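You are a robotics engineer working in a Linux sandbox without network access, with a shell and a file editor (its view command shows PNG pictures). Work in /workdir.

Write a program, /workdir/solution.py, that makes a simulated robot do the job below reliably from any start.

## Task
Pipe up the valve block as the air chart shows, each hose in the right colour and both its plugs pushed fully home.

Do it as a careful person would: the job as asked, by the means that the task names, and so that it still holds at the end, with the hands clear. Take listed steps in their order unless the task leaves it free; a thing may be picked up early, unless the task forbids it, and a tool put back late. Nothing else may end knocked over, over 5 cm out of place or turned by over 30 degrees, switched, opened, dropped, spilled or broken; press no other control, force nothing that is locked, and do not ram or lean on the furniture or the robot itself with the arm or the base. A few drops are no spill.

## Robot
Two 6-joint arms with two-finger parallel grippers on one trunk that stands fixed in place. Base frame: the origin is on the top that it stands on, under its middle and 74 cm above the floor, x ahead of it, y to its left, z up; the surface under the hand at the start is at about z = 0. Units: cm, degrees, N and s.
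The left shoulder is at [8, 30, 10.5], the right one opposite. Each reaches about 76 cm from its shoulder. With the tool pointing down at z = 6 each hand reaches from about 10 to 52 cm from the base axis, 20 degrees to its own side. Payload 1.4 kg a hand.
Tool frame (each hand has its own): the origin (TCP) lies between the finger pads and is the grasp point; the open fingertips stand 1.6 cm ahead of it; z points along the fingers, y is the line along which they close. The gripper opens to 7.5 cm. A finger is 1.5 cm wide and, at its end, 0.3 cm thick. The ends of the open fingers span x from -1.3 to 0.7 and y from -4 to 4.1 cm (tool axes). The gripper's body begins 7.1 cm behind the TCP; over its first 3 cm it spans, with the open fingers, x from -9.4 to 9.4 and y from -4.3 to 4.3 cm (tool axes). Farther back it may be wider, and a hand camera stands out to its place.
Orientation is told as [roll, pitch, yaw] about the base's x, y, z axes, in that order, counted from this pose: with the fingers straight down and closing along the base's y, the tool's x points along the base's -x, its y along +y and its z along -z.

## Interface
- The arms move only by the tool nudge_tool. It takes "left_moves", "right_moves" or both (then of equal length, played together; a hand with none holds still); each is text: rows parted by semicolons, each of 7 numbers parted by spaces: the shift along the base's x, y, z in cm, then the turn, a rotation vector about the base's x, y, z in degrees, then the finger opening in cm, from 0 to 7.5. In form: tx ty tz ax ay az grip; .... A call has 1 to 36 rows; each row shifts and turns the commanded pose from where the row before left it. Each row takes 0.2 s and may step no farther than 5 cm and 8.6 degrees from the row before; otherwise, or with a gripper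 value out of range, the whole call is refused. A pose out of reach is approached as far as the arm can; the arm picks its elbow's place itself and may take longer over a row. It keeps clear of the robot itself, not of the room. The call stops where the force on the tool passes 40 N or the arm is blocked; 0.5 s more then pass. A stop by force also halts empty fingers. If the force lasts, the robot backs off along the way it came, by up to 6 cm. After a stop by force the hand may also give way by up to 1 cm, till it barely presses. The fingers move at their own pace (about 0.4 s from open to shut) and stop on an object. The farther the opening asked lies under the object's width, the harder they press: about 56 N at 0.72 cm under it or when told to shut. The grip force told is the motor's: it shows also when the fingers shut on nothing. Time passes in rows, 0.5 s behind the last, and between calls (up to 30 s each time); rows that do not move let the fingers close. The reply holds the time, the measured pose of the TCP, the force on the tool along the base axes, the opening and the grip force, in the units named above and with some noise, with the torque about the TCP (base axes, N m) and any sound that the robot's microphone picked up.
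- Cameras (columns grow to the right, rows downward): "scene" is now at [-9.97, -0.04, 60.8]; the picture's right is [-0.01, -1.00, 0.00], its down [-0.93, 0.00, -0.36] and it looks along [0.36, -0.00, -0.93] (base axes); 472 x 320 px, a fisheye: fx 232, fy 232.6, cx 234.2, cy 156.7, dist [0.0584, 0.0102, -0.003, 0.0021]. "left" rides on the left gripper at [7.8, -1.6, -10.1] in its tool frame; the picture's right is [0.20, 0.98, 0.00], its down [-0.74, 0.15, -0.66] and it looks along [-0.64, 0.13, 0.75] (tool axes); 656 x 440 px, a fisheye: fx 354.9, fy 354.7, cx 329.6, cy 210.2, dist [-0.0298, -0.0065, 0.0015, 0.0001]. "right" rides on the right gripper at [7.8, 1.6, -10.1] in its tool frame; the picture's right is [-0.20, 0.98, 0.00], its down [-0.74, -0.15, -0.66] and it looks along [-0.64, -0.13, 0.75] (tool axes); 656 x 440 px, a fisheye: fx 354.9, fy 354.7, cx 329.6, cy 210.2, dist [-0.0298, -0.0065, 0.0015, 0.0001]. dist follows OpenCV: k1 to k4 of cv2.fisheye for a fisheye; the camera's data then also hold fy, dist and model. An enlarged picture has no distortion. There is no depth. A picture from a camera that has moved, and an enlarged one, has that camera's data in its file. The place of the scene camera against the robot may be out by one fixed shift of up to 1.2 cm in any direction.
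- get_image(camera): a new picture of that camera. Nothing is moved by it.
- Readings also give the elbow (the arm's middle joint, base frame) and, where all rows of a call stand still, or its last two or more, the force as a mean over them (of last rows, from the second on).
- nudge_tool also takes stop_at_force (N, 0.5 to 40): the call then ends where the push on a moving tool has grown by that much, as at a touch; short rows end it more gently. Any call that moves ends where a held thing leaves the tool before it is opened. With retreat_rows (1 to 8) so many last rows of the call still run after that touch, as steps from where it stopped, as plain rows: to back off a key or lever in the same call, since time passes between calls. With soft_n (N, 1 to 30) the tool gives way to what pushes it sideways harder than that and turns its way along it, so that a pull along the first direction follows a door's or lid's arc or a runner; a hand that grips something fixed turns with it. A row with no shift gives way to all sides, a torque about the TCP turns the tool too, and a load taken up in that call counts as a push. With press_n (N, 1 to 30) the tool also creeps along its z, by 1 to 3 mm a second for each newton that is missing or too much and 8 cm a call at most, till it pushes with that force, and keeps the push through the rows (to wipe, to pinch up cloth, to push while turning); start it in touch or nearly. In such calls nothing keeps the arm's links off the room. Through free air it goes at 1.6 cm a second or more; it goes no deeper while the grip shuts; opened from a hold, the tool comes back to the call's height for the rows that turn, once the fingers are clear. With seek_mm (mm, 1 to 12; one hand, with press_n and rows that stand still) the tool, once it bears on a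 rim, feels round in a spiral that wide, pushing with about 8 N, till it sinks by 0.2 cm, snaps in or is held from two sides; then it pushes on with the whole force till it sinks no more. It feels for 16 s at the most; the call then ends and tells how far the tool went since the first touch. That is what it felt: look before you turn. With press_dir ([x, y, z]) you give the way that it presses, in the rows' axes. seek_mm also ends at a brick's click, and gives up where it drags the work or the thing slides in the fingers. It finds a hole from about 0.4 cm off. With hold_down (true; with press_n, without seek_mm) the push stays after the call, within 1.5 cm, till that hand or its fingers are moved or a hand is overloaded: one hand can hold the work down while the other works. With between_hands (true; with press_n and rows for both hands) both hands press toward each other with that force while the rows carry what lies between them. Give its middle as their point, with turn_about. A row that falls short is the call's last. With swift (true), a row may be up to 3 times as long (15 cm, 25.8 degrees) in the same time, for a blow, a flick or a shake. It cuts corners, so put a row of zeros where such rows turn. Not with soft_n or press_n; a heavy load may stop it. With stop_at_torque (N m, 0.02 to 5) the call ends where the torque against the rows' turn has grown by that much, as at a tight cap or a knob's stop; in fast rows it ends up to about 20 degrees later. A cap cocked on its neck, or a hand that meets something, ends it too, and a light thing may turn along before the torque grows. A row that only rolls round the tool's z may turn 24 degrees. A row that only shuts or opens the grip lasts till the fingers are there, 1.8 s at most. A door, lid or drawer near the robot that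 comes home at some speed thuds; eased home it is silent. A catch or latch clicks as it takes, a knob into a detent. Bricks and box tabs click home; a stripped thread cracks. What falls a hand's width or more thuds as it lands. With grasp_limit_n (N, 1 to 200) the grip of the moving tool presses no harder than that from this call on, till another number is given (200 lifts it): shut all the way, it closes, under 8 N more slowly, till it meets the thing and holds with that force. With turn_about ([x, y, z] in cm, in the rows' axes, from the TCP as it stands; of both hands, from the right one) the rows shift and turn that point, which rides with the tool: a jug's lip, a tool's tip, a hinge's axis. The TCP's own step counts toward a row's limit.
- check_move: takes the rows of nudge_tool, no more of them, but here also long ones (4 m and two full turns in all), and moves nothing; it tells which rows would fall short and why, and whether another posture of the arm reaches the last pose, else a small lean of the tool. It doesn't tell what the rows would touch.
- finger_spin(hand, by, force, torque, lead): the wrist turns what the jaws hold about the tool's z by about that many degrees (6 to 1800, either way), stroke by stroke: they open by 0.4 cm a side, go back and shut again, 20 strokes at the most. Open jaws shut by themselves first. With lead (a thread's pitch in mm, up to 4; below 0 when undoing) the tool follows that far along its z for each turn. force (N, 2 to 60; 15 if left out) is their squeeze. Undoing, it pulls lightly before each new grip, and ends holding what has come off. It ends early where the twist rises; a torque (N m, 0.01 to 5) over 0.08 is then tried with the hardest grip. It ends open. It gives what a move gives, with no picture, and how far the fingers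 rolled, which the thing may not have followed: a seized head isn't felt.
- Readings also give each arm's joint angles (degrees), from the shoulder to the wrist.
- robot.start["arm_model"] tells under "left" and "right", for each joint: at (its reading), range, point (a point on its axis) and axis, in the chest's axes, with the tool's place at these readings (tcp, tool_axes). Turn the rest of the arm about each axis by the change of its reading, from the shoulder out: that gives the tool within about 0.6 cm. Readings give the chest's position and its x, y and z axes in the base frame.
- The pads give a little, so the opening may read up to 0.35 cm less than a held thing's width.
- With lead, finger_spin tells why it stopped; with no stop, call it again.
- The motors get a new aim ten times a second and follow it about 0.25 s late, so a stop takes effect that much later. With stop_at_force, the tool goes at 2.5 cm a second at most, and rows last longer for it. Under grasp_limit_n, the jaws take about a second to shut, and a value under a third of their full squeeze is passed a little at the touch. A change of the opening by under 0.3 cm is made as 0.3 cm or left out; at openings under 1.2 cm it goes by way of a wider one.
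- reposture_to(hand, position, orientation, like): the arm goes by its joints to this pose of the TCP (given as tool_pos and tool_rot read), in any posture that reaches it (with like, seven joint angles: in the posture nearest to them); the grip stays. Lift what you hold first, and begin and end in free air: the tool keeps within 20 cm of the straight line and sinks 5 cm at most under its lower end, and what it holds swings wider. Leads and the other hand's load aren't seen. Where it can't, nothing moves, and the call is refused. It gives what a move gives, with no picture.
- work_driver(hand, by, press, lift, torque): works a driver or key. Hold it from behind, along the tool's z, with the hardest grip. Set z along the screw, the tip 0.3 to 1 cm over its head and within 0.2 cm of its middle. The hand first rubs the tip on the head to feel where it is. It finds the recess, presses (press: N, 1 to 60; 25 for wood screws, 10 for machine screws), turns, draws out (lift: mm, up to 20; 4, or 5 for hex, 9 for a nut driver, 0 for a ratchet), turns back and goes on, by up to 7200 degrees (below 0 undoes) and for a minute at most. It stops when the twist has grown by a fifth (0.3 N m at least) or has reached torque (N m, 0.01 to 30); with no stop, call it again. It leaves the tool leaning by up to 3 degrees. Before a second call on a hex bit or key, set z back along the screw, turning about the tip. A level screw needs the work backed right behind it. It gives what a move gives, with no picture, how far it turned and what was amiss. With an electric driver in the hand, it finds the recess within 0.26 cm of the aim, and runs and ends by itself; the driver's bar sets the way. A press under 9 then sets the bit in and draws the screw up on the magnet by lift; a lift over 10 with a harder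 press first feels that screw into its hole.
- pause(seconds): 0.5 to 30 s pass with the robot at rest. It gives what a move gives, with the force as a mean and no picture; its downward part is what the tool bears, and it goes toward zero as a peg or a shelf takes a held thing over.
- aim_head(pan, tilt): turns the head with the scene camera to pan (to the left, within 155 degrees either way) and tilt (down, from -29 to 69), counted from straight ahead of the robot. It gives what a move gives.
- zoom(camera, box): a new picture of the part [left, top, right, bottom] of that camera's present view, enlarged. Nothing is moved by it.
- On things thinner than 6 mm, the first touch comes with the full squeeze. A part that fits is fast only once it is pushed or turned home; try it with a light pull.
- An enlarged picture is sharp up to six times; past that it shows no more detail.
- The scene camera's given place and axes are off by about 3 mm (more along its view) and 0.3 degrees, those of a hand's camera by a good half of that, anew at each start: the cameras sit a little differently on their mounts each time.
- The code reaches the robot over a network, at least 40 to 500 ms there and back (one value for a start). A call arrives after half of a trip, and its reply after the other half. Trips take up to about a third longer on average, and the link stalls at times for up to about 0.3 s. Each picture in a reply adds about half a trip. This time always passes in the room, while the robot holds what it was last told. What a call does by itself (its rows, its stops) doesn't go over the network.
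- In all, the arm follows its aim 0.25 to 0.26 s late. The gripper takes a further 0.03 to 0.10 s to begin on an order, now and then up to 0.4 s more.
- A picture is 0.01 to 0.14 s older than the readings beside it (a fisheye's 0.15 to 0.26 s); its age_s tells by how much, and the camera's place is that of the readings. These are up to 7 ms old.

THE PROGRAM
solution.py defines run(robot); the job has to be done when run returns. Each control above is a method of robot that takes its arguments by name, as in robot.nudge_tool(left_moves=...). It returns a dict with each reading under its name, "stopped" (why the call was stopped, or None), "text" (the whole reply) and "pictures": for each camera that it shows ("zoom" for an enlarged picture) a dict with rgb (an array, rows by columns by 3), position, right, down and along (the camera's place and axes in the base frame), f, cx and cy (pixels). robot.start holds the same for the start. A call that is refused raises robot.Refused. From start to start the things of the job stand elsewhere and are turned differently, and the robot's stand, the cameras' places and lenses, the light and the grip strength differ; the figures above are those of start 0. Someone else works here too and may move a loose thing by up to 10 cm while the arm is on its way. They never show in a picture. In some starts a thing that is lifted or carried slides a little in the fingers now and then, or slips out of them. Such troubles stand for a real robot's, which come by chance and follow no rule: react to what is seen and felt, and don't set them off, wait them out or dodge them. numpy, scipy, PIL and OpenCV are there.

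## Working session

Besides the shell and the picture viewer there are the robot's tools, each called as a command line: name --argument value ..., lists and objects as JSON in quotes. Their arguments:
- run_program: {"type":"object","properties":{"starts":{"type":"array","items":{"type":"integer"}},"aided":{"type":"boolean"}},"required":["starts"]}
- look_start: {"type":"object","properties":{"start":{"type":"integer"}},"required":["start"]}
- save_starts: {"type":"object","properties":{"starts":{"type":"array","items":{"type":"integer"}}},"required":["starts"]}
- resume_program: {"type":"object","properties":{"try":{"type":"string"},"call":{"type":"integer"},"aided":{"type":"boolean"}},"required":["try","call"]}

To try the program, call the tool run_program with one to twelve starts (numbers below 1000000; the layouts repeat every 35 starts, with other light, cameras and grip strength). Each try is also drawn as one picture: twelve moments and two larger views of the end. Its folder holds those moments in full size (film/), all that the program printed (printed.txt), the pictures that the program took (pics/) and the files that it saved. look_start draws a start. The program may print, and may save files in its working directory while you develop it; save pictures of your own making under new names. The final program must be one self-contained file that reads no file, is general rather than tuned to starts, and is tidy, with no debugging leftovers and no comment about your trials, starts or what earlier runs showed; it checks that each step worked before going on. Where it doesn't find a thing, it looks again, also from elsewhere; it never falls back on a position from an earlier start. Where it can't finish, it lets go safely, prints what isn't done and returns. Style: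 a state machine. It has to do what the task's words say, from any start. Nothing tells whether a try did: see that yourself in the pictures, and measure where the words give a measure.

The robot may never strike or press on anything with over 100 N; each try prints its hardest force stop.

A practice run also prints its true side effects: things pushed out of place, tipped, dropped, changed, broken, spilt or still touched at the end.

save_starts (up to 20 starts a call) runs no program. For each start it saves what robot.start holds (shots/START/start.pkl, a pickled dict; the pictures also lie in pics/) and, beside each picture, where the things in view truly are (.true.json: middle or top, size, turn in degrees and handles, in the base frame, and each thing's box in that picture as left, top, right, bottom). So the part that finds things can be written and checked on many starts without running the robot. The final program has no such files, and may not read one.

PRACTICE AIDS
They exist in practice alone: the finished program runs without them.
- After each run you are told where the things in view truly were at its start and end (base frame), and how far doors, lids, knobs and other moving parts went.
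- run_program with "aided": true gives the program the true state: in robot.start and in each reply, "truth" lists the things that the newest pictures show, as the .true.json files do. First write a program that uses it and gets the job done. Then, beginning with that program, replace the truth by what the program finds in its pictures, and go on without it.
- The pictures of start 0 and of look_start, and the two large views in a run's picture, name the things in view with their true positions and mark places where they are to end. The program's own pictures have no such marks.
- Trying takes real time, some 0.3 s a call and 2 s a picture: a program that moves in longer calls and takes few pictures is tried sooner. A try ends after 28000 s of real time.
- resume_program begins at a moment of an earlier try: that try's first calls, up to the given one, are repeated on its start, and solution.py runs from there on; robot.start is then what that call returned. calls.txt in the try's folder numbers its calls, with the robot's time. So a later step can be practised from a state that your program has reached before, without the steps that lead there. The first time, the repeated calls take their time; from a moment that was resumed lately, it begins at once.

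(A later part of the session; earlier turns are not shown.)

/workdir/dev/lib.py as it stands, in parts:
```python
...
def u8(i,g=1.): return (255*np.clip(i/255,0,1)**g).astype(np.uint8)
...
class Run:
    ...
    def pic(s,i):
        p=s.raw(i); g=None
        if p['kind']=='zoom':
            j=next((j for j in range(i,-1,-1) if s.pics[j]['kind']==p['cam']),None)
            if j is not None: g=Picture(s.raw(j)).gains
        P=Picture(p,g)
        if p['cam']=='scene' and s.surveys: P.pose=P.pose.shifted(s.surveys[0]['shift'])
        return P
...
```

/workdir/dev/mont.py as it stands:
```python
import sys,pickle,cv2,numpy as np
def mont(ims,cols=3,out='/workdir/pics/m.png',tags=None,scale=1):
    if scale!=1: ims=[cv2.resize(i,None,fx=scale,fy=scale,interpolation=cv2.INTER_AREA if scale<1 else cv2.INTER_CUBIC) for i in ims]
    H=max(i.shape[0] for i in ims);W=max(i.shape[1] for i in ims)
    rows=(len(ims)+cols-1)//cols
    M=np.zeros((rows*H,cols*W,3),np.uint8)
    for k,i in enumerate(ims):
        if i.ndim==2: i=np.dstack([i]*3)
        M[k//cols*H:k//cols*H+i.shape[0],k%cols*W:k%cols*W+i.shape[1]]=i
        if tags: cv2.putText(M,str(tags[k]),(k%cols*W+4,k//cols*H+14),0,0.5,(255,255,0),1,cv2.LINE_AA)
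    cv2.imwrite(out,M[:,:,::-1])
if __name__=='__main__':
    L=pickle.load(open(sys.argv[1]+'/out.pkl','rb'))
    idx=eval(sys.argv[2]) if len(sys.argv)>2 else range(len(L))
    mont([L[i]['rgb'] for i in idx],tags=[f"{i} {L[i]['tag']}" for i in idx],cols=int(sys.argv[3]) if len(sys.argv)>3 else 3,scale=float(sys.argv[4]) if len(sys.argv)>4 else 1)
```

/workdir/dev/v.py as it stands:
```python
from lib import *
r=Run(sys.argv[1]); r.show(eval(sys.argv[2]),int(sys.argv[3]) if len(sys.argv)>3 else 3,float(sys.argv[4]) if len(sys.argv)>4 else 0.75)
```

View /workdir/pics/m.png

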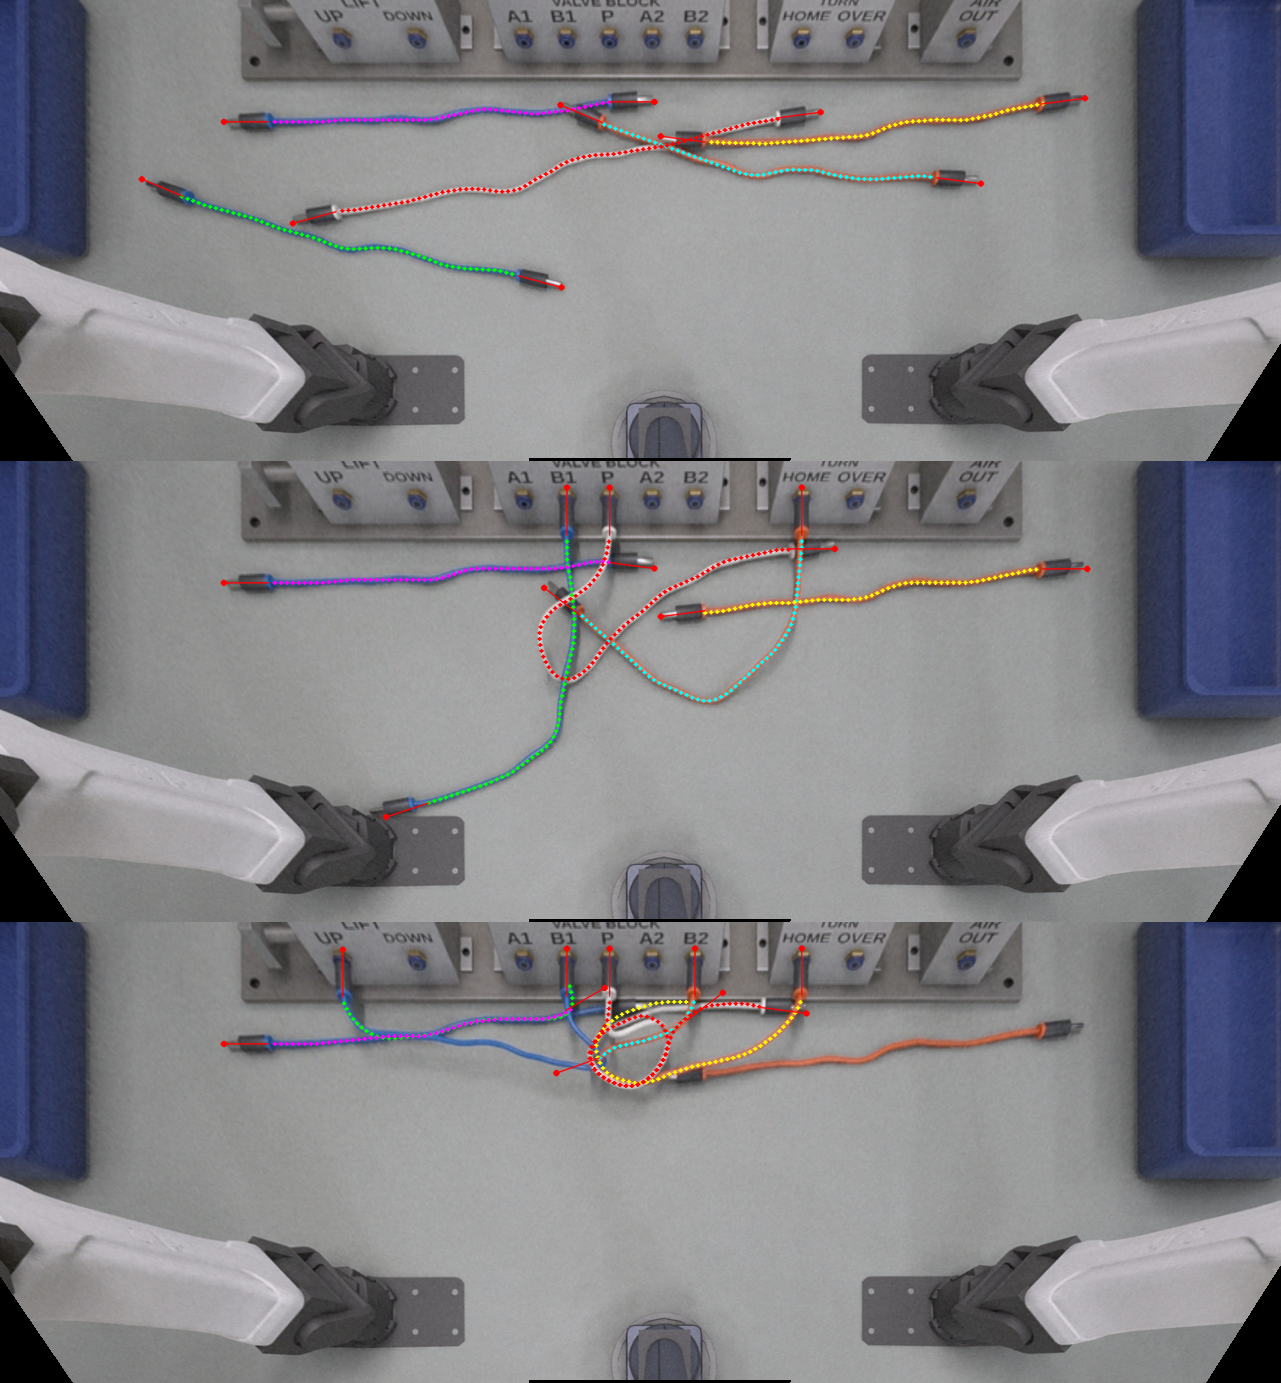

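```bash
cd /workdir/runs; grep -A16 '^\[1046 .*MOVE' 014_start11/log.txt | cut -c1-230; grep -A14 '^\[1196 .*MOVE' 014_start11/log.txt | cut -c1-230;  grep -A10 '^\[860 .*MOVE' 014_start11/log.txt | cut -c1-230; grep -A14 '^\[264 .*MOVE' 014_start5/log.txt | cut -c1-230; grep -A22 '^\[281 .*MOVE' 014_start1/log.txt | cut -c1-330; cd ../dev; python v.py 014_start11 "[429,430,431,500,501,502]" 3 0.7
```

```text
[1046 1565s p428] MOVE fit -0.44 left blue [20.99 26.19  0.7 ] 45.00 port 0 (0, 0) grip [19.73 24.93  1.57] [45. 38.  0.] goal [30.08 24.85  5.37]
[1046 1565s p428] STATE approach
[1047 1576s p428]    . left n 36 [23.81, 14.07, 16.93] [-0.2, -29.3, -41.5] F [0.2, 0.0, -0.2] w 2.79  
[1048 1580s p428]    . left n 20 [21.54, 25.1, 6.57] [1.0, -37.3, 43.9] F [-0.2, 0.5, 1.5] w 2.79  
[1048 1580s p428] STATE take_plug
[1049 1580s p429] offset [-0.28 -0.76 -0.  ] 0.71
[1050 1580s p430] sight [20.09 25.04  0.81] 46.03 -0.01 0.54 moved [-0.62 -0.39  0.11]
[1051 1583s p430]    . left n 6 [19.07, 23.39, 3.83] [-0.8, -37.8, 46.6] F [0.4, 0.5, 0.3] w 2.79 {'stop_at_force': 10} 
[1052 1583s p431] sight [19.42 25.08  0.82] 46.04 -0.03 0.63 moved [-0.67  0.04  0.01]
[1052 1583s p431] SNAG the plug is not where it was
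[1052 1583s p431] STATE let_go
[1052 1583s p431] STATE release
[1053 1585s p431]    . left n 2 [19.07, 23.39, 3.83] [-0.8, -37.8, 46.6] F [0.46, 0.18, 0.7] w 2.79  
[1054 1586s p431]    . left n 4 [17.75, 22.23, 6.02] [-0.8, -38.2, 46.4] F [1.4, 0.6, -1.1] w 2.79  
[1054 1586s p431] STATE withdraw
[1055 1594s p431]    . left n 36 [31.96, 32.3, 17.77] [0.6, -29.2, 4.7] F [-0.3, -0.5, -0.9] w 2.79  
[1056 1600s p431]    . left n 28 [-21.5, 57.54, 19.14] [0.3, -29.4, 135.8] F [1.7, -2.5, -2.5] w 2.79  
[1196 1838s p499] MOVE fit 0.97 left blue [11.46 -2.13  0.7 ] -105.00 port 2 (0, 0) grip [11.92 -0.41  1.57] [-105.   38.    0.] goal [30.15  7.85  5.37]
[1196 1838s p499] STATE approach
[1197 1850s p499]    . left n 36 [25.71, 14.78, 17.36] [-0.4, -29.7, -37.5] F [0.6, -0.6, 1.5] w 2.85  
[1198 1853s p499]    . left n 15 [11.93, 0.03, 6.63] [-0.4, -37.5, -104.4] F [-1.1, 0.5, 1.6] w 2.85  
[1198 1853s p499] STATE take_plug
[1199 1853s p500] offset [-1.46 -3.45 -0.  ] 0.78
[1200 1853s p501] sight [10.47 -2.5   2.05] -100.38 0.05 0.64 moved [0.47 3.08 1.35]
[1201 1856s p501]    . left n 4 [10.74, -0.53, 4.7] [-0.2, -40.8, -101.5] F [0.8, -0.9, -0.1] w 2.85 {'stop_at_force': 10} 
[1202 1856s p502] sight [10.29 -2.42  2.08] -100.15 0.05 0.61 moved [-0.18  0.08  0.03]
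[1202 1856s p502] SNAG the plug is not where it was
[1202 1856s p502] STATE let_go
[1202 1856s p502] STATE release
[1203 1857s p502]    . left n 2 [10.75, -0.55, 4.72] [-0.2, -40.9, -101.4] F [0.79, -1.54, 0.17] w 2.85  
[1204 1858s p502]    . left n 4 [11.32, 1.1, 7.02] [0.5, -41.6, -100.7] F [-0.7, -0.6, -0.8] w 2.85  
[1204 1858s p502] STATE withdraw
[860 1206s p349] MOVE fit 4.49 right orange [ 20.07 -33.75   0.7 ] -82.50 port 7 (-15, -14) grip [ 20.22 -32.01   1.54] [-97.5  38.  -14. ] goal [ 30.26 -18.15   5.37]
[860 1206s p349] STATE approach
[861 1218s p349]    . right n 36 [27.26, -25.79, 13.16] [1.2, -17.7, -17.8] F [-0.6, 0.3, 0.5] w 2.85  
[862 1222s p349]    . right n 19 [22.37, -31.76, 6.36] [-17.0, -36.1, -87.1] F [0.14, -0.38, 0.68] w 2.85  
[862 1222s p349] STATE take_plug
[863 1222s p350] offset [-0.95 -1.15 -0.  ] 0.75
[864 1222s p351] sight [ 19.55 -33.31   1.39] -81.65 0.02 0.49 moved [0.43 1.58 0.69]
[864 1222s p351] SNAG the plug is not where it was
[864 1222s p351] STATE let_go
[864 1222s p351] STATE release
[865 1224s p351]    . right n 2 [22.37, -31.76, 6.35] [-17.0, -36.1, -87.2] F [0.14, -0.3, 0.4] w 2.85  
[264 442s p119] MOVE fit 0.65 left blue [11.07 -4.24  0.7 ] -127.50 port 3 (0, 0) grip [12.15 -2.83  1.57] [-127.5   38.     0. ] goal [30.93  3.37  5.37]
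[264 442s p119] STATE approach
[265 455s p119]    . left n 36 [23.68, 12.69, 17.24] [-0.4, -29.6, -44.1] F [1.5, -1.0, 1.4] w 2.83  
[266 459s p119]    . left n 18 [12.23, -2.21, 6.57] [-0.4, -37.1, -126.5] F [-0.8, 0.4, 1.1] w 2.83  
[266 459s p119] STATE take_plug
[267 459s p120] offset [-1.8  -1.21 -0.  ] 0.56
[268 459s p121] sight [ 9.47 -5.02  1.4 ] -125.35 -0.08 0.60 moved [0.21 0.43 0.7 ]
[269 462s p121]    . left n 4 [10.55, -3.85, 4.54] [0.0, -34.1, -126.3] F [1.0, -0.2, 0.7] w 2.83 {'stop_at_force': 10} 
[270 462s p122] sight [ 9.25 -5.01  1.43] -125.39 -0.07 0.57 moved [-0.23  0.01  0.03]
[270 462s p122] SNAG the plug is not where it was
[270 462s p122] STATE let_go
[270 462s p122] STATE release
[271 464s p122]    . left n 2 [10.6, -3.89, 4.53] [0.1, -34.2, -126.3] F [-0.07, 0.1, 0.24] w 2.83  
[272 466s p122]    . left n 4 [11.69, -2.74, 6.79] [0.5, -34.1, -125.6] F [0.7, -0.4, -1.0] w 2.83  
[272 466s p122] STATE withdraw
[281 494s p126] MOVE fit 4.51 right orange [ 14.59 -42.31   0.7 ] -112.50 port 7 (0, -14) grip [ 15.46 -40.75   1.54] [-112.5   38.   -14. ] goal [ 30.85 -17.87   5.37]
[281 494s p126] STATE approach
[282 508s p126]    . right n 36 [22.01, -38.39, 11.8] [-10.0, -19.0, -71.3] F [-0.7, 0.4, 1.4] w 2.75  
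[283 511s p126]    . right n 11 [17.15, -40.76, 6.48] [-18.5, -36.2, -101.6] F [-0.4, 0.4, 0.3] w 2.75  
[283 511s p126] STATE take_plug
[284 511s p127] offset [-1.34 -0.46 -0.  ] 0.62
[285 511s p128] sight [ 13.63 -41.85   0.88] -107.61 -0.02 0.58 moved [0.38 0.92 0.18]
[285 511s p128] SNAG the plug is not where it was
[285 511s p128] STATE let_go
[285 511s p128] STATE release
[286 514s p128]    . right n 2 [17.24, -40.78, 6.45] [-18.2, -36.3, -101.8] F [0.17, -0.07, 0.76] w 2.75  
[287 515s p128]    . right n 4 [18.57, -39.66, 8.75] [-17.6, -37.3, -101.8] F [-1.9, 0.4, -0.8] w 2.75  
[287 515s p128] STATE withdraw
[288 516s p128]    . right n 36 [18.8, -39.75, 10.14] [-17.1, -37.3, -102.2] F [-0.2, 0.3, 0.2] w 2.75  ['right hand out of reach, approached as far as the arm can: row 1 (row 1: joint 4 at its end (1 is at the shoulder); short by 0.5 cm and 0.0 degrees)']
[289 520s p128]    . right n 14 [-15.55, -39.57, 10.67] [-17.8, -36.4, -161.4] F [0.8, 1.2, 0.2] w 2.75  
[289 520s p128] SNAG the hand did not arrive
[289 520s p128] STATE let_go
[289 520s p128] STATE release
[290 521s p128]    . right n 2 [-15.57, -39.62, 10.69] [-17.8, -36.6, -161.4] F [-0.18, -0.3, 0.09] w 2.75  
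[291 523s p128]    . right n 5 [-13.84, -40.34, 12.96] [-17.2, -36.9, -160.8] F [-0.6, 0.6, -1.2] w 2.75  
[291 523s p128] STATE withdraw
[292 529s p128]    . right n 26 [-21.43, -57.33, 19.11] [-0.4, -29.9, -134.9] F [2.0, 1.2, -2.2] w 2.75  
[292 529s p128] STATE check_fittings
```

View /workdir/pics/m.png

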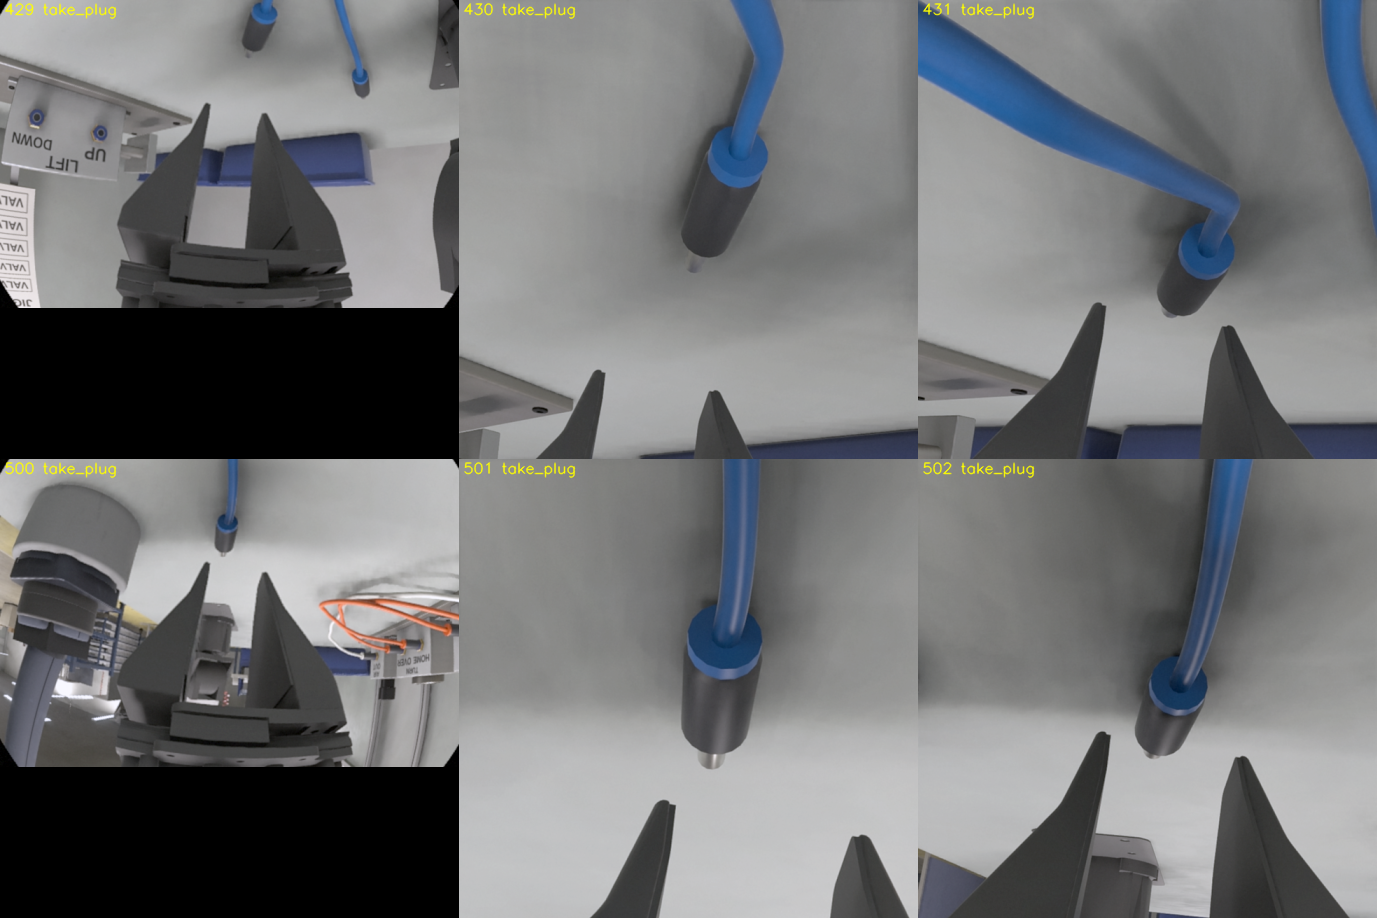

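```bash
cd /workdir/runs; grep -A20 '^\[275 .*MOVE' 014_start7/log.txt | cut -c1-200; grep -A22 '^\[430 .*MOVE' 014_start10/log.txt | cut -c1-200 | grep -v STATE;  grep -A22 '^\[465 .*MOVE' 014_start4/log.txt | cut -c1-200| grep -v STATE; grep -A26 '^\[358 .*MOVE' 014_start10/log.txt | cut -c1-200| grep -v STATE; grep -A26 '^\[470 .*MOVE' 014_start10/log.txt | cut -c1-200| grep -v STATE; cd ../dev; python - <<'E'
from lib import *
ims=[];
for run,idx in (('014_start7',[126,127,128]),('014_start10',[191,192,193]),('014_start4',[206,207,208]),('014_start10',[162,164,212])):
    r=Run(run); ims+=[cv2.resize(u8(r.pic(i).rgb,0.7),(400,400)) for i in idx]
mont(ims,3,'/workdir/pics/m.png',['']*12,0.85)
E
```

```text
[275 489s p124] MOVE fit 0.74 right white [21.87 29.75  0.7 ] 82.50 port 4 (0, 0) grip [21.64 27.98  1.57] [82.5 38.   0. ] goal [30.19  5.66  5.37]
[275 489s p124] STATE approach
[276 504s p124]    . right n 36 [24.28, -12.41, 17.59] [0.1, -30.3, 43.6] F [-0.4, 1.0, 0.5] w 2.76  
[277 510s p124]    . right n 25 [21.53, 27.56, 6.02] [0.0, -36.6, 81.9] F [1.8, 5.0, 0.0] w 2.76  
[277 510s p124] STATE take_plug
[278 510s p125] offset [-0.49  1.17  0.  ] 0.51
[279 510s p126] sight [21.26 30.2   2.45] 78.89 0.04 0.61 moved [-0.12 -0.72  1.75]
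[280 513s p126]    . right n 3 [20.9, 28.43, 5.31] [0.2, -40.5, 79.9] F [2.2, 4.8, 0.9] w 2.76 {'stop_at_force': 10} 
[281 513s p127] sight [21.13 30.12  2.51] 78.55 0.04 0.62 moved [-0.13 -0.09  0.06]
[282 515s p127]    . right n 3 [20.66, 28.21, 3.88] [-0.3, -40.3, 79.2] F [1.7, 3.5, 0.1] w 2.76 {'stop_at_force': 10} 
[283 515s p128] sight [21.06 30.04  2.52] 78.38 0.05 0.64 moved [-0.07 -0.08  0.01]
[284 518s p128]    . right n 2 [20.65, 28.23, 3.89] [-0.1, -40.4, 78.7] F [0.74, 2.54, -0.08] w 1.96  
[285 519s p128]    . right n 4 [20.75, 28.39, 3.87] [-0.1, -40.8, 78.6] F [-0.3, 0.3, 1.0] w 1.96 {'stop_at_force': 5} 
[285 519s p128] at grip [0.48 0.03 0.33]
[286 521s p128]    . right n 2 [20.8, 28.51, 4.12] [-0.3, -41.5, 78.5] F [0.01, -1.1, 4.92] w 0.84  
[286 521s p128] SNAG the fingers do not hold a plug's body
[286 521s p128] STATE let_go
[286 521s p128] STATE release
[287 523s p128]    . right n 2 [20.8, 28.56, 4.09] [-0.4, -41.6, 78.6] F [-0.19, -1.89, 2.78] w 2.80  
[288 525s p128]    . right n 5 [20.31, 26.45, 5.63] [-0.3, -40.9, 78.5] F [0.9, 3.9, -0.5] w 2.80  
[288 525s p128] STATE withdraw
[430 735s p188] MOVE fit 4.58 left blue [29.39  4.41  0.7 ] -45.00 port 2 (0, 0) grip [28.13  5.67  1.57] [-45.  38.   0.] goal [30.1  19.25  5.37]
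[431 748s p188]    . left n 36 [23.02, 13.49, 16.81] [-0.1, -29.5, -43.4] F [0.5, -0.5, 1.0] w 2.76  
[432 750s p188]    . left n 9 [27.47, 5.86, 6.57] [0.0, -37.2, -45.0] F [-0.3, 0.1, 0.3] w 2.76  
[433 750s p189] offset [ 1.14 -1.55  0.  ] 0.53
[434 750s p190] sight [30.25  3.35 -0.17] -47.78 -0.07 0.55 moved [-0.28  0.5  -0.87]
[435 754s p190]    . left n 5 [29.03, 4.91, 2.72] [0.4, -33.7, -46.9] F [-2.4, 0.5, 0.3] w 2.76 {'stop_at_force': 10} 
[436 754s p191] sight [30.42  3.21 -0.03] -48.31 -0.06 0.54 moved [ 0.17 -0.15  0.15]
[437 756s p191]    . left n 3 [29.49, 4.57, 2.0] [0.6, -35.1, -48.3] F [-1.8, 2.0, 4.1] w 2.79 {'stop_at_force': 10} 
[438 756s p192] sight [30.32  2.95 -0.05] -49.38 -0.06 0.56 moved [-0.1  -0.25 -0.03]
[439 758s p192]    . left n 2 [29.48, 4.31, 1.83] [0.8, -35.7, -49.4] F [-0.6, 2.6, 5.4] w 2.79 {'stop_at_force': 10} 
[440 758s p193] sight [30.24  2.79 -0.08] -50.24 -0.06 0.57 moved [-0.09 -0.16 -0.03]
[441 760s p193]    . left n 2 [29.67, 4.2, 1.9] [1.1, -36.0, -49.7] F [-0.71, 3.62, 5.57] w 1.86  
[442 761s p193]    . left n 8 [29.88, 4.16, 1.92] [1.6, -36.4, -49.8] F [-0.5, 2.5, 3.9] w 1.86 {'stop_at_force': 5} ["stopped in row 4 (left hand): the force on the tool changed by as much as was ask
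[442 761s p193] at grip [ 1.01 -0.65  0.55]
[443 767s p193]    . left n 2 [30.23, 4.19, 2.17] [2.8, -37.1, -50.1] F [-0.18, 2.67, 3.72] w 0.39  
[443 767s p193] SNAG the fingers do not hold a plug's body
[444 768s p193]    . left n 2 [29.99, 4.08, 2.07] [1.9, -36.9, -50.0] F [-0.05, 0.65, 1.76] w 2.79  
[445 770s p193]    . left n 4 [28.69, 5.41, 4.23] [1.7, -36.6, -50.1] F [1.2, -0.9, -0.6] w 2.79  
[465 776s p203] MOVE fit 4.58 right orange [29.73  5.64  0.7 ] 52.50 port 6 (0, 0) grip [28.65  4.23  1.57] [52.5 38.   0. ] goal [30.32 -8.66  5.37]
[466 789s p203]    . right n 36 [24.13, -13.57, 17.29] [0.1, -30.1, 43.1] F [0.8, 0.2, 0.9] w 2.77  
[467 792s p203]    . right n 13 [28.42, 3.97, 6.61] [0.1, -37.4, 53.3] F [-0.2, -0.4, 1.3] w 2.77  
[468 792s p204] offset [3.45 2.63 0.  ] 0.52
[469 792s p205] sight [29.49  6.06  0.43] 49.59 -0.03 0.64 moved [-3.69 -2.2  -0.27]
[470 795s p205]    . right n 5 [28.62, 4.77, 3.68] [-1.0, -36.4, 50.0] F [-0.7, -1.6, 1.8] w 2.77 {'stop_at_force': 10} 
[471 795s p206] sight [29.4   6.14  0.33] 48.13 -0.09 0.54 moved [-0.09  0.08 -0.1 ]
[472 797s p206]    . right n 3 [29.07, 5.52, 2.82] [-0.9, -35.4, 48.2] F [-0.6, -3.5, 6.2] w 2.79 {'stop_at_force': 10} 
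[473 797s p207] sight [29.71  5.98  0.2 ] 46.59 -0.14 0.54 moved [ 0.31 -0.16 -0.12]
[474 799s p207]    . right n 3 [29.26, 5.47, 2.62] [-0.1, -33.6, 46.4] F [-0.6, -2.3, 8.3] w 2.79 {'stop_at_force': 10} 
[475 799s p208] sight [29.69  5.84  0.18] 46.69 -0.14 0.53 moved [-0.02 -0.13 -0.02]
[476 801s p208]    . right n 2 [29.13, 5.51, 2.52] [0.3, -33.1, 45.9] F [-0.28, -2.28, 8.53] w 1.89  
[477 803s p208]    . right n 11 [29.41, 5.55, 2.55] [0.0, -34.2, 45.7] F [-1.5, -2.1, 4.9] w 1.86 {'stop_at_force': 5} ["stopped in row 6 (right hand): the force on the tool changed by as much as was 
[477 803s p208] at grip [ 1.81 -0.02  0.35]
[478 809s p208]    . right n 2 [29.64, 5.67, 2.79] [-0.4, -34.9, 45.8] F [-0.99, -2.56, 4.58] w 0.05  
[478 809s p208] SNAG the fingers do not hold a plug's body
[479 810s p208]    . right n 2 [29.28, 5.87, 2.69] [0.9, -34.6, 45.8] F [-0.63, -0.26, 3.33] w 2.83  
[480 812s p208]    . right n 5 [28.17, 4.43, 4.71] [0.3, -34.0, 46.4] F [0.9, 2.7, 0.6] w 2.85  
[358 592s p157] MOVE fit 2.01 left blue [33.   21.25  0.7 ] -90.00 port 2 (15, 14) grip [32.62 22.95  1.54] [-75.  38.  14.] goal [30.1  19.25  5.37]
[359 604s p157]    . left n 36 [30.78, 25.84, 12.61] [5.2, -31.4, -46.9] F [-0.5, -0.5, 1.3] w 2.85  
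[360 607s p157]    . left n 9 [32.22, 22.91, 6.4] [16.7, -36.3, -84.0] F [-0.7, -0.5, 1.6] w 2.85  
[361 607s p158] offset [-0.45 -1.94 -0.  ] 0.56
[362 607s p159] sight [33.05 19.29  0.09] -88.73 0.01 0.60 moved [ 0.5  -0.03 -0.61]
[363 610s p159]    . left n 5 [32.57, 21.03, 3.14] [17.9, -37.1, -85.7] F [0.5, 1.1, 1.3] w 2.85 {'stop_at_force': 10} 
[364 610s p160] sight [33.19 19.48  0.1 ] -88.59 -0.00 0.55 moved [0.14 0.19 0.01]
[365 612s p160]    . left n 3 [32.51, 21.33, 1.56] [17.4, -36.8, -84.3] F [0.5, 0.3, 1.2] w 2.85 {'stop_at_force': 10} 
[366 612s p161] sight [33.02 20.09  0.25] -86.94 -0.03 0.44 moved [-0.17  0.61  0.15]
[367 614s p161]    . left n 2 [32.73, 21.81, 1.91] [18.4, -35.8, -82.8] F [0.5, 0.1, -0.3] w 2.85 {'stop_at_force': 10} 
[368 614s p162] sight [32.57 20.2   0.42] -95.99 0.04 0.49 moved [-0.44  0.11  0.17]
[369 616s p162]    . left n 2 [32.68, 21.84, 1.98] [18.6, -35.6, -82.9] F [1.51, 0.02, 0.08] w 2.04  
[370 618s p162]    . left n 6 [32.45, 22.26, 1.41] [17.3, -36.8, -85.9] F [2.0, 0.7, 0.2] w 2.04 {'stop_at_force': 5} ["stopped in row 5 (left hand): the force on the tool changed by as much as was as
[370 618s p162] at grip [-0.17 -0.26  0.3 ]
[371 619s p162]    . left n 2 [32.48, 22.25, 1.41] [17.3, -36.6, -85.9] F [0.01, 0.57, 0.2] w 1.17  
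[372 626s p162]    . left n 19 [29.9, 19.37, 5.45] [0.1, -37.4, -0.2] F [0.0, -0.7, -0.4] w 1.17 {'stop_at_force': 12} 
[374 629s p163]    . left n 6 [30.21, 18.45, 3.65] [2.4, -34.6, -2.3] F [-1.05, 1.16, -0.3] w 1.17  
[375 629s p164] held [-0.67  0.02  1.58] along 1.51 pitch 11.10 0.58
[375 629s p164] SNAG the plug sits badly in the fingers
[376 631s p164]    . left n 2 [30.22, 18.44, 3.66] [2.4, -34.6, -2.2] F [-0.75, 0.8, -0.35] w 1.17  
[377 638s p164]    . left n 19 [32.52, 22.41, 3.25] [16.7, -37.0, -84.5] F [-0.6, -0.4, 1.2] w 1.17 {'stop_at_force': 12} 
[378 640s p164]    . left n 7 [32.46, 22.19, 1.71] [16.9, -37.0, -85.9] F [-0.3, -0.2, 0.5] w 1.17 {'stop_at_force': 5} 
[470 826s p206] MOVE fit -0.08 left blue [22.61  4.29  0.7 ] -67.50 port 2 (0, 0) grip [21.93  5.93  1.57] [-67.5  38.    0. ] goal [30.1  19.25  5.37]
[471 838s p206]    . left n 36 [23.47, 12.76, 16.41] [-0.2, -29.0, -43.2] F [0.7, -0.9, 1.9] w 2.82  
[472 841s p206]    . left n 11 [21.73, 5.98, 5.94] [0.0, -36.9, -66.2] F [0.0, -0.9, 0.4] w 2.82  
[473 841s p207] offset [ 0.89 -2.68  0.  ] 0.51
[474 841s p208] sight [22.74  3.89  0.03] -64.86 -0.22 0.57 moved [-0.76  2.28 -0.67]
[475 844s p208]    . left n 4 [21.88, 5.48, 3.38] [-0.4, -31.0, -65.7] F [0.4, 1.6, -0.3] w 2.82 {'stop_at_force': 10} 
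[476 844s p209] sight [22.86  3.82  0.14] -64.57 -0.22 0.56 moved [ 0.12 -0.07  0.11]
[477 846s p209]    . left n 3 [22.04, 5.39, 2.14] [-0.3, -31.2, -64.7] F [0.3, 0.5, 1.5] w 2.82 {'stop_at_force': 10} 
[478 846s p210] sight [22.84  3.88  0.13] -64.53 -0.23 0.55 moved [-0.02  0.06 -0.  ]
[479 848s p210]    . left n 2 [22.03, 5.34, 2.07] [0.1, -31.1, -64.8] F [0.34, 0.28, 1.14] w 2.04  
[480 850s p210]    . left n 5 [22.23, 5.25, 1.44] [0.0, -31.0, -64.4] F [-0.4, 0.4, 1.5] w 2.04 {'stop_at_force': 5} 
[480 850s p210] at grip [ 0.17 -0.04  0.02]
[481 851s p210]    . left n 2 [22.24, 5.15, 1.43] [0.0, -31.0, -64.4] F [-0.88, 1.23, 1.13] w 1.17  
[482 863s p210]    . left n 18 [29.79, 19.27, 5.33] [0.1, -37.6, -0.1] F [-0.1, 0.5, 0.6] w 1.17 {'stop_at_force': 12} 
[484 865s p211]    . left n 5 [30.35, 18.45, 3.72] [2.3, -35.0, -2.4] F [-0.55, 1.03, -0.61] w 1.17  
[485 865s p212] held [ 0.57 -0.12 -0.12] along -0.52 pitch 16.00 0.65
[485 865s p212] SNAG the plug sits badly in the fingers
[486 867s p212]    . left n 2 [30.37, 18.43, 3.73] [2.3, -35.1, -2.3] F [-1.4, 1.2, -0.8] w 1.17  
[487 878s p212]    . left n 18 [22.6, 5.32, 3.14] [0.0, -31.2, -63.5] F [0.9, -1.0, 1.2] w 1.17 {'stop_at_force': 12} 
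[488 880s p212]    . left n 7 [22.2, 5.02, 1.72] [0.0, -31.1, -64.4] F [0.2, 0.9, 1.3] w 1.17 {'stop_at_force': 5} 
[489 882s p212]    . left n 2 [22.32, 5.03, 1.67] [0.0, -31.1, -64.4] F [-0.74, 1.18, 0.08] w 2.76  
```

View /workdir/pics/m.png

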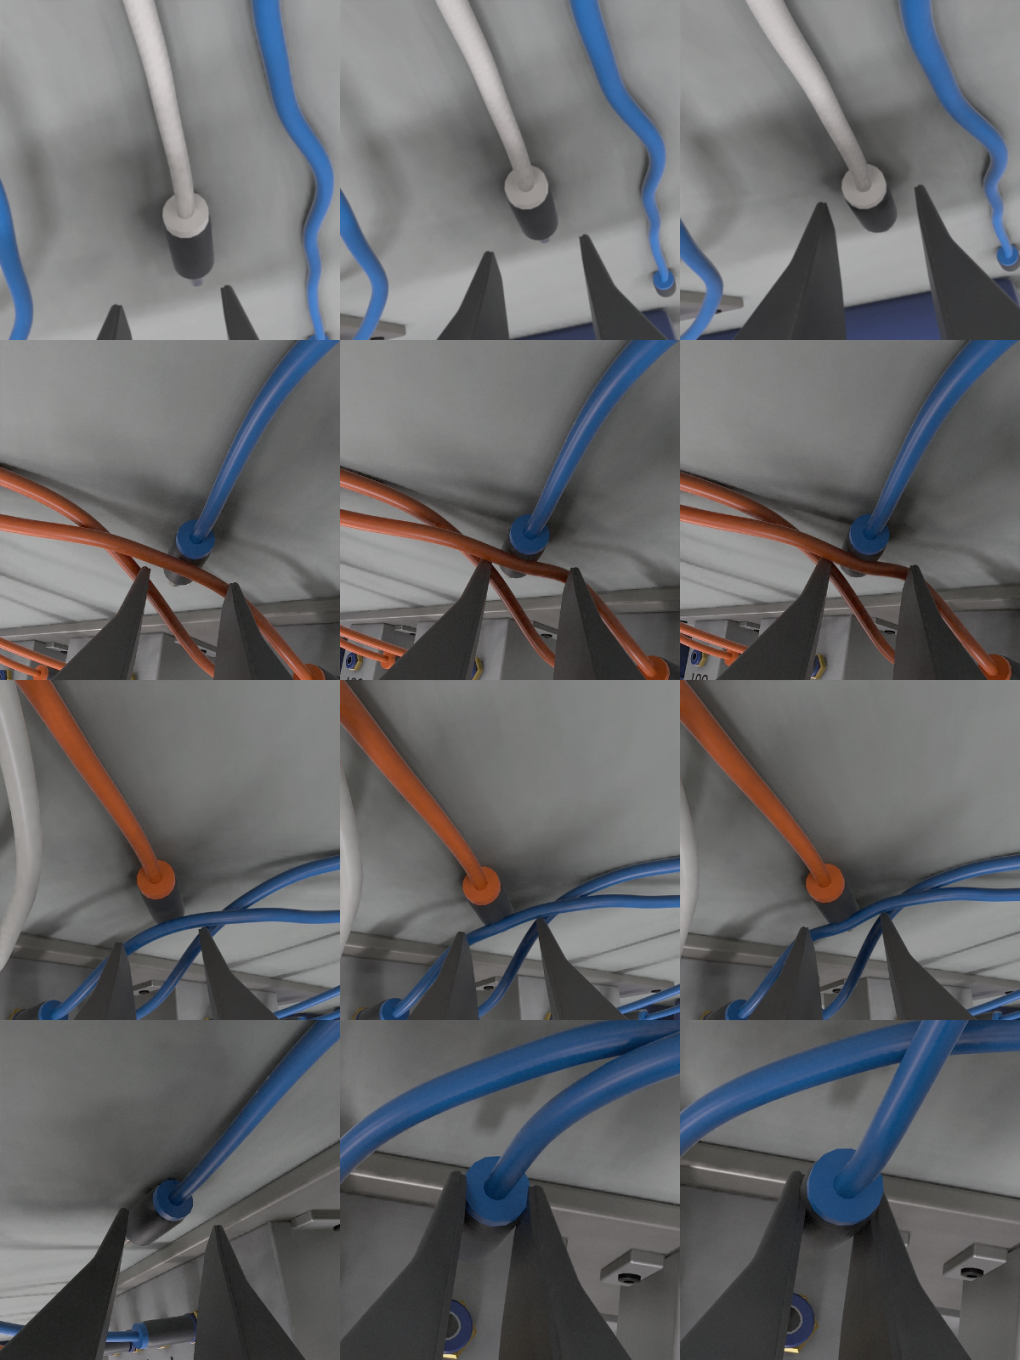

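```bash
cd /workdir/runs; f(){ awk -v a=$2 -v b=$3 '{n=substr($1,2)+0} n>=a&&n<=b' $1/log.txt | grep -E "held|at grip|RESULT|MOVE|sight" | cut -c1-170; echo; }; f 014_start7 388 645; f 014_start9 239 550; f 014_start11 382 700; f 014_start10 568 748; f 014_start8 121 190
```

```text
[388 727s p174] MOVE fit 4.58 left blue [16.73 -1.35  0.7 ] -97.50 port 2 (0, 0) grip [16.96  0.42  1.57] [-97.5  38.    0. ] goal [30.21 13.66  5.37]
[392 745s p176] sight [16.45 -2.18  0.78] -94.35 -0.00 0.56 moved [0.16 0.95 0.08]
[394 749s p177] sight [16.39 -2.25  0.8 ] -94.08 -0.00 0.52 moved [-0.07 -0.07  0.03]
[396 752s p178] sight [16.48 -2.2   0.84] -94.68 -0.01 0.50 moved [0.09 0.05 0.04]
[398 756s p178] at grip [0.35 0.09 0.34]
[403 773s p180] held [-0.21 -0.22  0.38] along 0.39 pitch -5.80 0.58
[420 798s p187] RESULT False -0.08
[424 803s p189] held [-0.24 -0.22  0.43] along 0.46 pitch -5.70 0.58
[445 837s p196] RESULT False 1.03
[453 850s p198] held [-0.18 -0.23  0.36] along 0.37 pitch -5.50 0.58
[472 880s p204] RESULT False 0.94
[482 896s p206] held [-0.21 -0.23  0.38] along 0.40 pitch -6.90 0.56
[503 929s p213] RESULT False 0.87
[511 941s p215] held [-0.19 -0.23  0.36] along 0.37 pitch -6.20 0.57
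[532 974s p222] RESULT False 0.89
[541 988s p224] held [-0.22 -0.22  0.4 ] along 0.42 pitch -6.10 0.57
[562 1022s p231] RESULT False 0.95
[571 1035s p233] held [-0.18 -0.23  0.33] along 0.34 pitch -6.50 0.57
[586 1058s p239] RESULT False -0.12
[600 1092s p245] MOVE fit 1.58 left blue [16.53 -1.95  0.7 ] -97.50 port 2 (0, 0) grip [16.76 -0.18  1.57] [-97.5  38.    0. ] goal [30.21 13.66  5.37]
[604 1110s p247] sight [16.3  -2.72  0.88] -94.44 -0.00 0.63 moved [0.16 1.23 0.18]
[606 1114s p248] sight [16.24 -2.8   0.87] -94.42 -0.00 0.60 moved [-0.06 -0.08 -0.02]
[608 1117s p249] sight [16.28 -2.85  0.84] -94.45 -0.00 0.60 moved [ 0.04 -0.05 -0.02]
[610 1122s p249] at grip [ 0.05 -0.    0.18]
[615 1140s p251] held [ 0.34 -0.25 -0.13] along -0.35 pitch 0.60 0.57
[635 1171s p258] RESULT True 1.43
[645 1187s p264] MOVE shift 2.81 left white [ 5.56 -0.74  0.6 ] -110.11 port None (0.0, 0.0) grip [11.01 10.02  1.13] [-132.11   25.      0.  ] goal [ 20.44 -10.62   2.13

[239 454s p107] MOVE fit -1.42 right orange [24.54 16.33  0.7 ] 75.00 port 6 (0, 0) grip [24.08 14.61  1.57] [75. 38.  0.] goal [30.15 -3.23  5.37]
[243 471s p109] sight [24.47 16.79  1.18] 76.10 0.01 0.65 moved [-0.75 -2.37  0.48]
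[245 474s p110] sight [24.21 16.91  1.19] 76.21 0.01 0.59 moved [-0.25  0.12  0.01]
[247 476s p111] sight [24.42 17.43  1.04] 76.68 0.02 0.50 moved [ 0.21  0.52 -0.15]
[249 478s p112] sight [24.76 17.63  1.04] 76.02 0.03 0.47 moved [ 0.33  0.2  -0.  ]
[251 482s p112] at grip [ 0.2  -0.39  0.41]
[256 498s p114] held [ 0.79 -0.1  -0.54] along -0.96 pitch 0.80 0.61
[277 528s p121] RESULT False 1.35
[287 543s p123] held [ 0.82 -0.08 -0.57] along -1.00 pitch -0.00 0.60
[318 582s p135] RESULT False 1.31
[328 597s p137] held [ 0.85 -0.08 -0.59] along -1.03 pitch -0.50 0.61
[351 625s p147] RESULT False -0.11
[355 630s p149] held [ 0.86 -0.08 -0.62] along -1.06 pitch -0.30 0.61
[376 659s p156] RESULT False 1.24
[386 673s p158] held [ 0.86 -0.08 -0.56] along -1.02 pitch -0.50 0.60
[409 705s p166] RESULT False 1.28
[419 719s p168] held [ 0.86 -0.08 -0.57] along -1.03 pitch -0.40 0.62
[444 752s p177] RESULT False 1.28
[455 768s p179] held [ 0.88 -0.08 -0.58] along -1.05 pitch -0.70 0.59
[484 806s p190] RESULT False 1.25
[504 850s p196] MOVE fit 1.58 right orange [24.87 15.95  0.7 ] 82.50 port 6 (0, 0) grip [24.64 14.18  1.57] [82.5 38.   0. ] goal [30.15 -3.23  5.37]
[508 868s p198] sight [24.93 16.35  1.25] 75.22 -0.04 0.64 moved [-0.26 -1.5   0.55]
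[510 871s p199] sight [24.77 16.39  1.25] 75.32 -0.05 0.62 moved [-0.16  0.04 -0.01]
[512 873s p200] sight [24.8  16.38  1.23] 75.09 -0.05 0.62 moved [ 0.02 -0.01 -0.02]
[514 877s p200] at grip [ 0.08 -0.07  0.05]
[519 893s p202] held [ 0.33 -0.07 -0.19] along -0.38 pitch 0.50 0.61
[540 922s p209] RESULT True 1.39
[550 938s p215] MOVE fit -1.25 left blue [ 11.61 -16.19   0.7 ] -135.00 port 0 (0, 0) grip [ 12.87 -14.93   1.57] [-135.   38.    0.] goal [30.12 29.77  5.37]

[382 536s p171] MOVE fit -1.50 right white [16.93  5.15  0.7 ] 97.50 port 4 (0, 0) grip [17.16  3.38  1.57] [97.5 38.   0. ] goal [30.18 -0.15  5.37]
[386 552s p173] sight [17.24  3.75  0.62] 94.69 -0.04 0.64 moved [-0.29 -0.01 -0.08]
[388 554s p174] sight [17.23  3.86  0.59] 94.56 -0.05 0.64 moved [-0.    0.11 -0.03]
[390 556s p175] sight [17.27  3.93  0.6 ] 94.58 -0.04 0.63 moved [0.04 0.07 0.01]
[392 559s p175] at grip [-0.21  0.04  0.17]
[397 572s p177] held [-0.25  0.19  0.05] along 0.23 pitch -6.70 0.41
[416 591s p185] RESULT False -0.01
[420 595s p187] held [-0.47  0.11  0.56] along 0.72 pitch 0.20 0.45
[445 622s p196] RESULT False 0.38
[451 628s p198] held [-0.38  0.13  0.41] along 0.55 pitch -0.80 0.45
[474 654s p206] RESULT False 0.32
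[480 661s p208] held [-0.38  0.13  0.4 ] along 0.55 pitch -1.40 0.47
[501 685s p215] RESULT False 0.34
[507 691s p217] held [-0.44  0.12  0.44] along 0.62 pitch -2.90 0.44
[526 714s p223] RESULT False 0.36
[532 720s p225] held [-0.55  0.1   0.58] along 0.80 pitch -3.40 0.45
[563 752s p237] RESULT False 0.63
[569 758s p239] held [-0.3   0.16  0.23] along 0.38 pitch -5.50 0.48
[590 783s p246] RESULT False 1.20
[611 823s p252] MOVE fit 1.50 right white [16.73  5.15  0.7 ] 97.50 port 4 (0, 0) grip [16.96  3.38  1.57] [97.5 38.   0. ] goal [30.18 -0.15  5.37]
[615 838s p254] sight [17.19  3.74  0.63] 95.69 -0.04 0.62 moved [-0.25 -0.2  -0.07]
[617 841s p255] sight [17.13  3.8   0.61] 95.82 -0.05 0.64 moved [-0.06  0.06 -0.02]
[619 843s p256] sight [17.06  3.88  0.61] 95.93 -0.05 0.65 moved [-0.07  0.09  0.  ]
[621 846s p256] at grip [ 0.08 -0.07 -0.  ]
[626 859s p258] held [-0.    0.22 -0.26] along -0.16 pitch -8.60 0.47
[643 877s p265] RESULT False -0.20
[647 880s p267] held [-0.21  0.15  0.28] along 0.33 pitch -0.20 0.45
[668 904s p274] RESULT False 0.35
[674 911s p276] held [-0.05  0.18  0.05] along 0.07 pitch -1.10 0.47
[694 934s p283] RESULT True 1.64

[568 1035s p247] MOVE fit 0.70 right white [17.4  21.15  0.7 ] 90.00 port 4 (0, 0) grip [17.4  19.37  1.57] [90. 38.  0.] goal [30.09 11.25  5.37]
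[572 1053s p249] sight [17.26 19.81  1.38] 84.79 0.00 0.62 moved [-0.13 -1.65  0.68]
[574 1056s p250] sight [17.14 19.88  1.48] 84.84 0.00 0.65 moved [-0.12  0.06  0.09]
[576 1058s p251] sight [17.12 19.81  1.4 ] 84.59 -0.00 0.65 moved [-0.02 -0.07 -0.07]
[578 1059s p252] sight [17.08 19.82  1.39] 84.67 -0.00 0.65 moved [-0.04  0.01 -0.01]
[580 1064s p252] at grip [-0.1   0.13  0.2 ]
[585 1078s p254] held [-0.22  0.03  0.43] along 0.44 pitch -1.10 0.45
[604 1100s p262] RESULT False 0.22
[608 1105s p264] held [-0.09  0.06  0.28] along 0.24 pitch -0.90 0.50
[631 1131s p274] RESULT False 0.06
[635 1136s p276] held [-0.03  0.08  0.2 ] along 0.15 pitch -0.90 0.49
[658 1165s p284] RESULT True 1.53
[668 1183s p290] MOVE fit -0.50 right white [ 25.61 -26.71   0.7 ] -67.50 port 9 (0, 0) grip [ 24.93 -25.07   1.57] [-67.5  38.    0. ] goal [ 30.03 -22.25   5.37]
[672 1201s p292] sight [ 25.84 -27.95   1.04] -63.39 0.02 0.58 moved [-0.67  1.36  0.34]
[674 1204s p293] sight [ 25.81 -27.86   0.98] -64.10 0.02 0.51 moved [-0.03  0.09 -0.06]
[676 1206s p294] sight [ 25.75 -27.9    0.92] -64.32 0.02 0.53 moved [-0.06 -0.04 -0.06]
[678 1210s p294] at grip [0.11 0.04 0.1 ]
[683 1221s p296] held [ 0.3   0.09 -0.13] along -0.32 pitch 0.40 0.53
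[710 1251s p308] RESULT False -0.06
[714 1255s p310] held [ 0.25  0.08 -0.07] along -0.24 pitch 0.30 0.49
[731 1278s p316] RESULT True 1.58
[748 1300s p326] MOVE push 0.00 right white [ 36.58 -22.26   4.5 ] -0.11 port 9 (0.0, 0.0) grip [ 34.81 -22.26   5.37] [-0.11 38.    0.  ] goal None

[121 200s p56] MOVE fit 0.75 left white [20.47 44.15  0.7 ] 82.50 port 4 (0, 0) grip [20.24 42.38  1.57] [82.5 38.   0. ] goal [29.56 14.7   5.37]
[125 215s p58] sight [21.08 44.07  1.27] 80.36 -0.02 0.60 moved [-0.05 -1.86  0.57]
[127 218s p59] sight [21.09 43.98  1.25] 80.54 -0.02 0.60 moved [ 0.01 -0.09 -0.02]
[129 220s p60] sight [21.04 44.01  1.19] 80.52 -0.02 0.62 moved [-0.05  0.03 -0.06]
[131 224s p60] at grip [ 0.06  0.11 -0.02]
[136 244s p62] held [-0.04 -0.26 -0.5 ] along -0.28 pitch -10.90 0.57
[155 272s p68] RESULT False 0.38
[161 280s p70] held [-0.07 -0.22 -0.1 ] along -0.00 pitch 0.90 0.58
[180 306s p77] RESULT True 1.49
[190 320s p83] MOVE shift 2.81 left white [ 13.53 -11.55   0.7 ] -97.50 port None (0.0, 0.0) grip [13.88 -5.25  1.13] [-87.  25.   0.] goal [ 22.37 -15.27   2.03]
```

```bash
cd /workdir/dev; cat heldset.py heldtest.py t23.py; python - <<'E'
from lib import *
ims=[];L=[]
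for run,idx in (('014_start11',[177,187,225,258]),('014_start7',[180,189,251]),('014_start10',[254,276]),('014_start8',[62,70]),('014_start9',[114])):
    r=Run(run)
    for i in idx:
        im=u8(r.pic(i).rgb,0.7); ims.append(cv2.resize(im,(440,440))); L.append('%s %d'%(run[9:],i))
mont(ims,4,'/workdir/pics/m.png',L,0.85)
E
```

```text
from lib import *
import re,os
out=pickle.load(open('held.pkl','rb')) if os.path.exists('held.pkl') else {}
for d in sorted(sum([glob.glob('/workdir/runs/'+a) for a in sys.argv[1:]],[])):
    name=d[14:]; L=open(d+'/log.txt').read().split('\n'); r=Run(name); jig,fm,cm=marks_of(r)
    pn=lambda l:int(l.split()[2][1:-1])
    for i,l in enumerate(L):
        if 'MOVE' in l: mv=l.split(); colour=mv[7]; port=int(re.search(r'port (\w+)',l).group(1).replace('None','0')); kind=mv[4]
        if ' held [' in l: hp=pn(l)
        if 'RESULT True' in l and kind=='fit':
            k=pn(next(x for x in L[i::-1] if 'STATE tug' in x))+1 if name<'014' else pn(l)
            pic=r.pic(k); cam=locate_camera(pic,jig.inverse()@pic.pose,fm,cm)
            if cam is None: continue
            tool=cam@pic.pose.inverse()@tool_pose(r,k)
            t=plug_in_port(Pose(np.zeros(3),np.eye(3)),port,colour,HOME_DEPTH).moved(tool.inverse())
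            out[name,hp]=(colour,t.middle,t.axis,r.pics[hp]['cam'])
pickle.dump(out,open('held.pkl','wb')); print(len(out))
from lib import *
D=pickle.load(open('held.pkl','rb')); R={}
def evaluate(f,verbose=True,keys=None):
    E=[]
    for (name,hp),(colour,m,a,side) in D.items():
        if keys and not name.startswith(keys): continue
        r=R.setdefault(name,Run(name)); pic=r.pic(hp); tool=tool_pose(r,hp); T=Plug(colour,m,a)
        h=f(pic,nominal_hold(colour).moved(tool),tool.rot[:,1],5.0).moved(tool.inverse())
        F=tool_axes(0); e=F@(h.at(0)-T.at(0)); c=F@(h.at(4.35)-T.at(4.35)); E.append(e)
        if verbose: print(name,hp,side[0],colour[0],'true seat',F@(T.at(GRIP_BACK)-PAD),'tip err',e,'collar err',c,'score %.2f'%h.score)
    E=np.array(E); print('mean',E.mean(0),'std',E.std(0),'max',np.abs(E-E.mean(0)).max(0))
if __name__=='__main__': evaluate(sight_held_plug)
from lib import *
ims=[]
for name,hp,col in eval(sys.argv[1]):
    rr=Run(name); tool=tool_pose(rr,hp); n=nominal_hold(col); pic=rr.pic(hp); h=sight_held_plug(pic,n.moved(tool),tool.rot[:,1],5.0)
    im=draw_plug(pic,h,np.vstack([HELD_OUTLINE,sight_held_plug.debug[3]]),130); ims.append(cv2.resize(im,None,fx=2,fy=2,interpolation=cv2.INTER_CUBIC))
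    print(name,hp,tool_axes(0)@(h.moved(tool.inverse()).at(GRIP_BACK)-PAD),h.score)
mont(ims,3)
```

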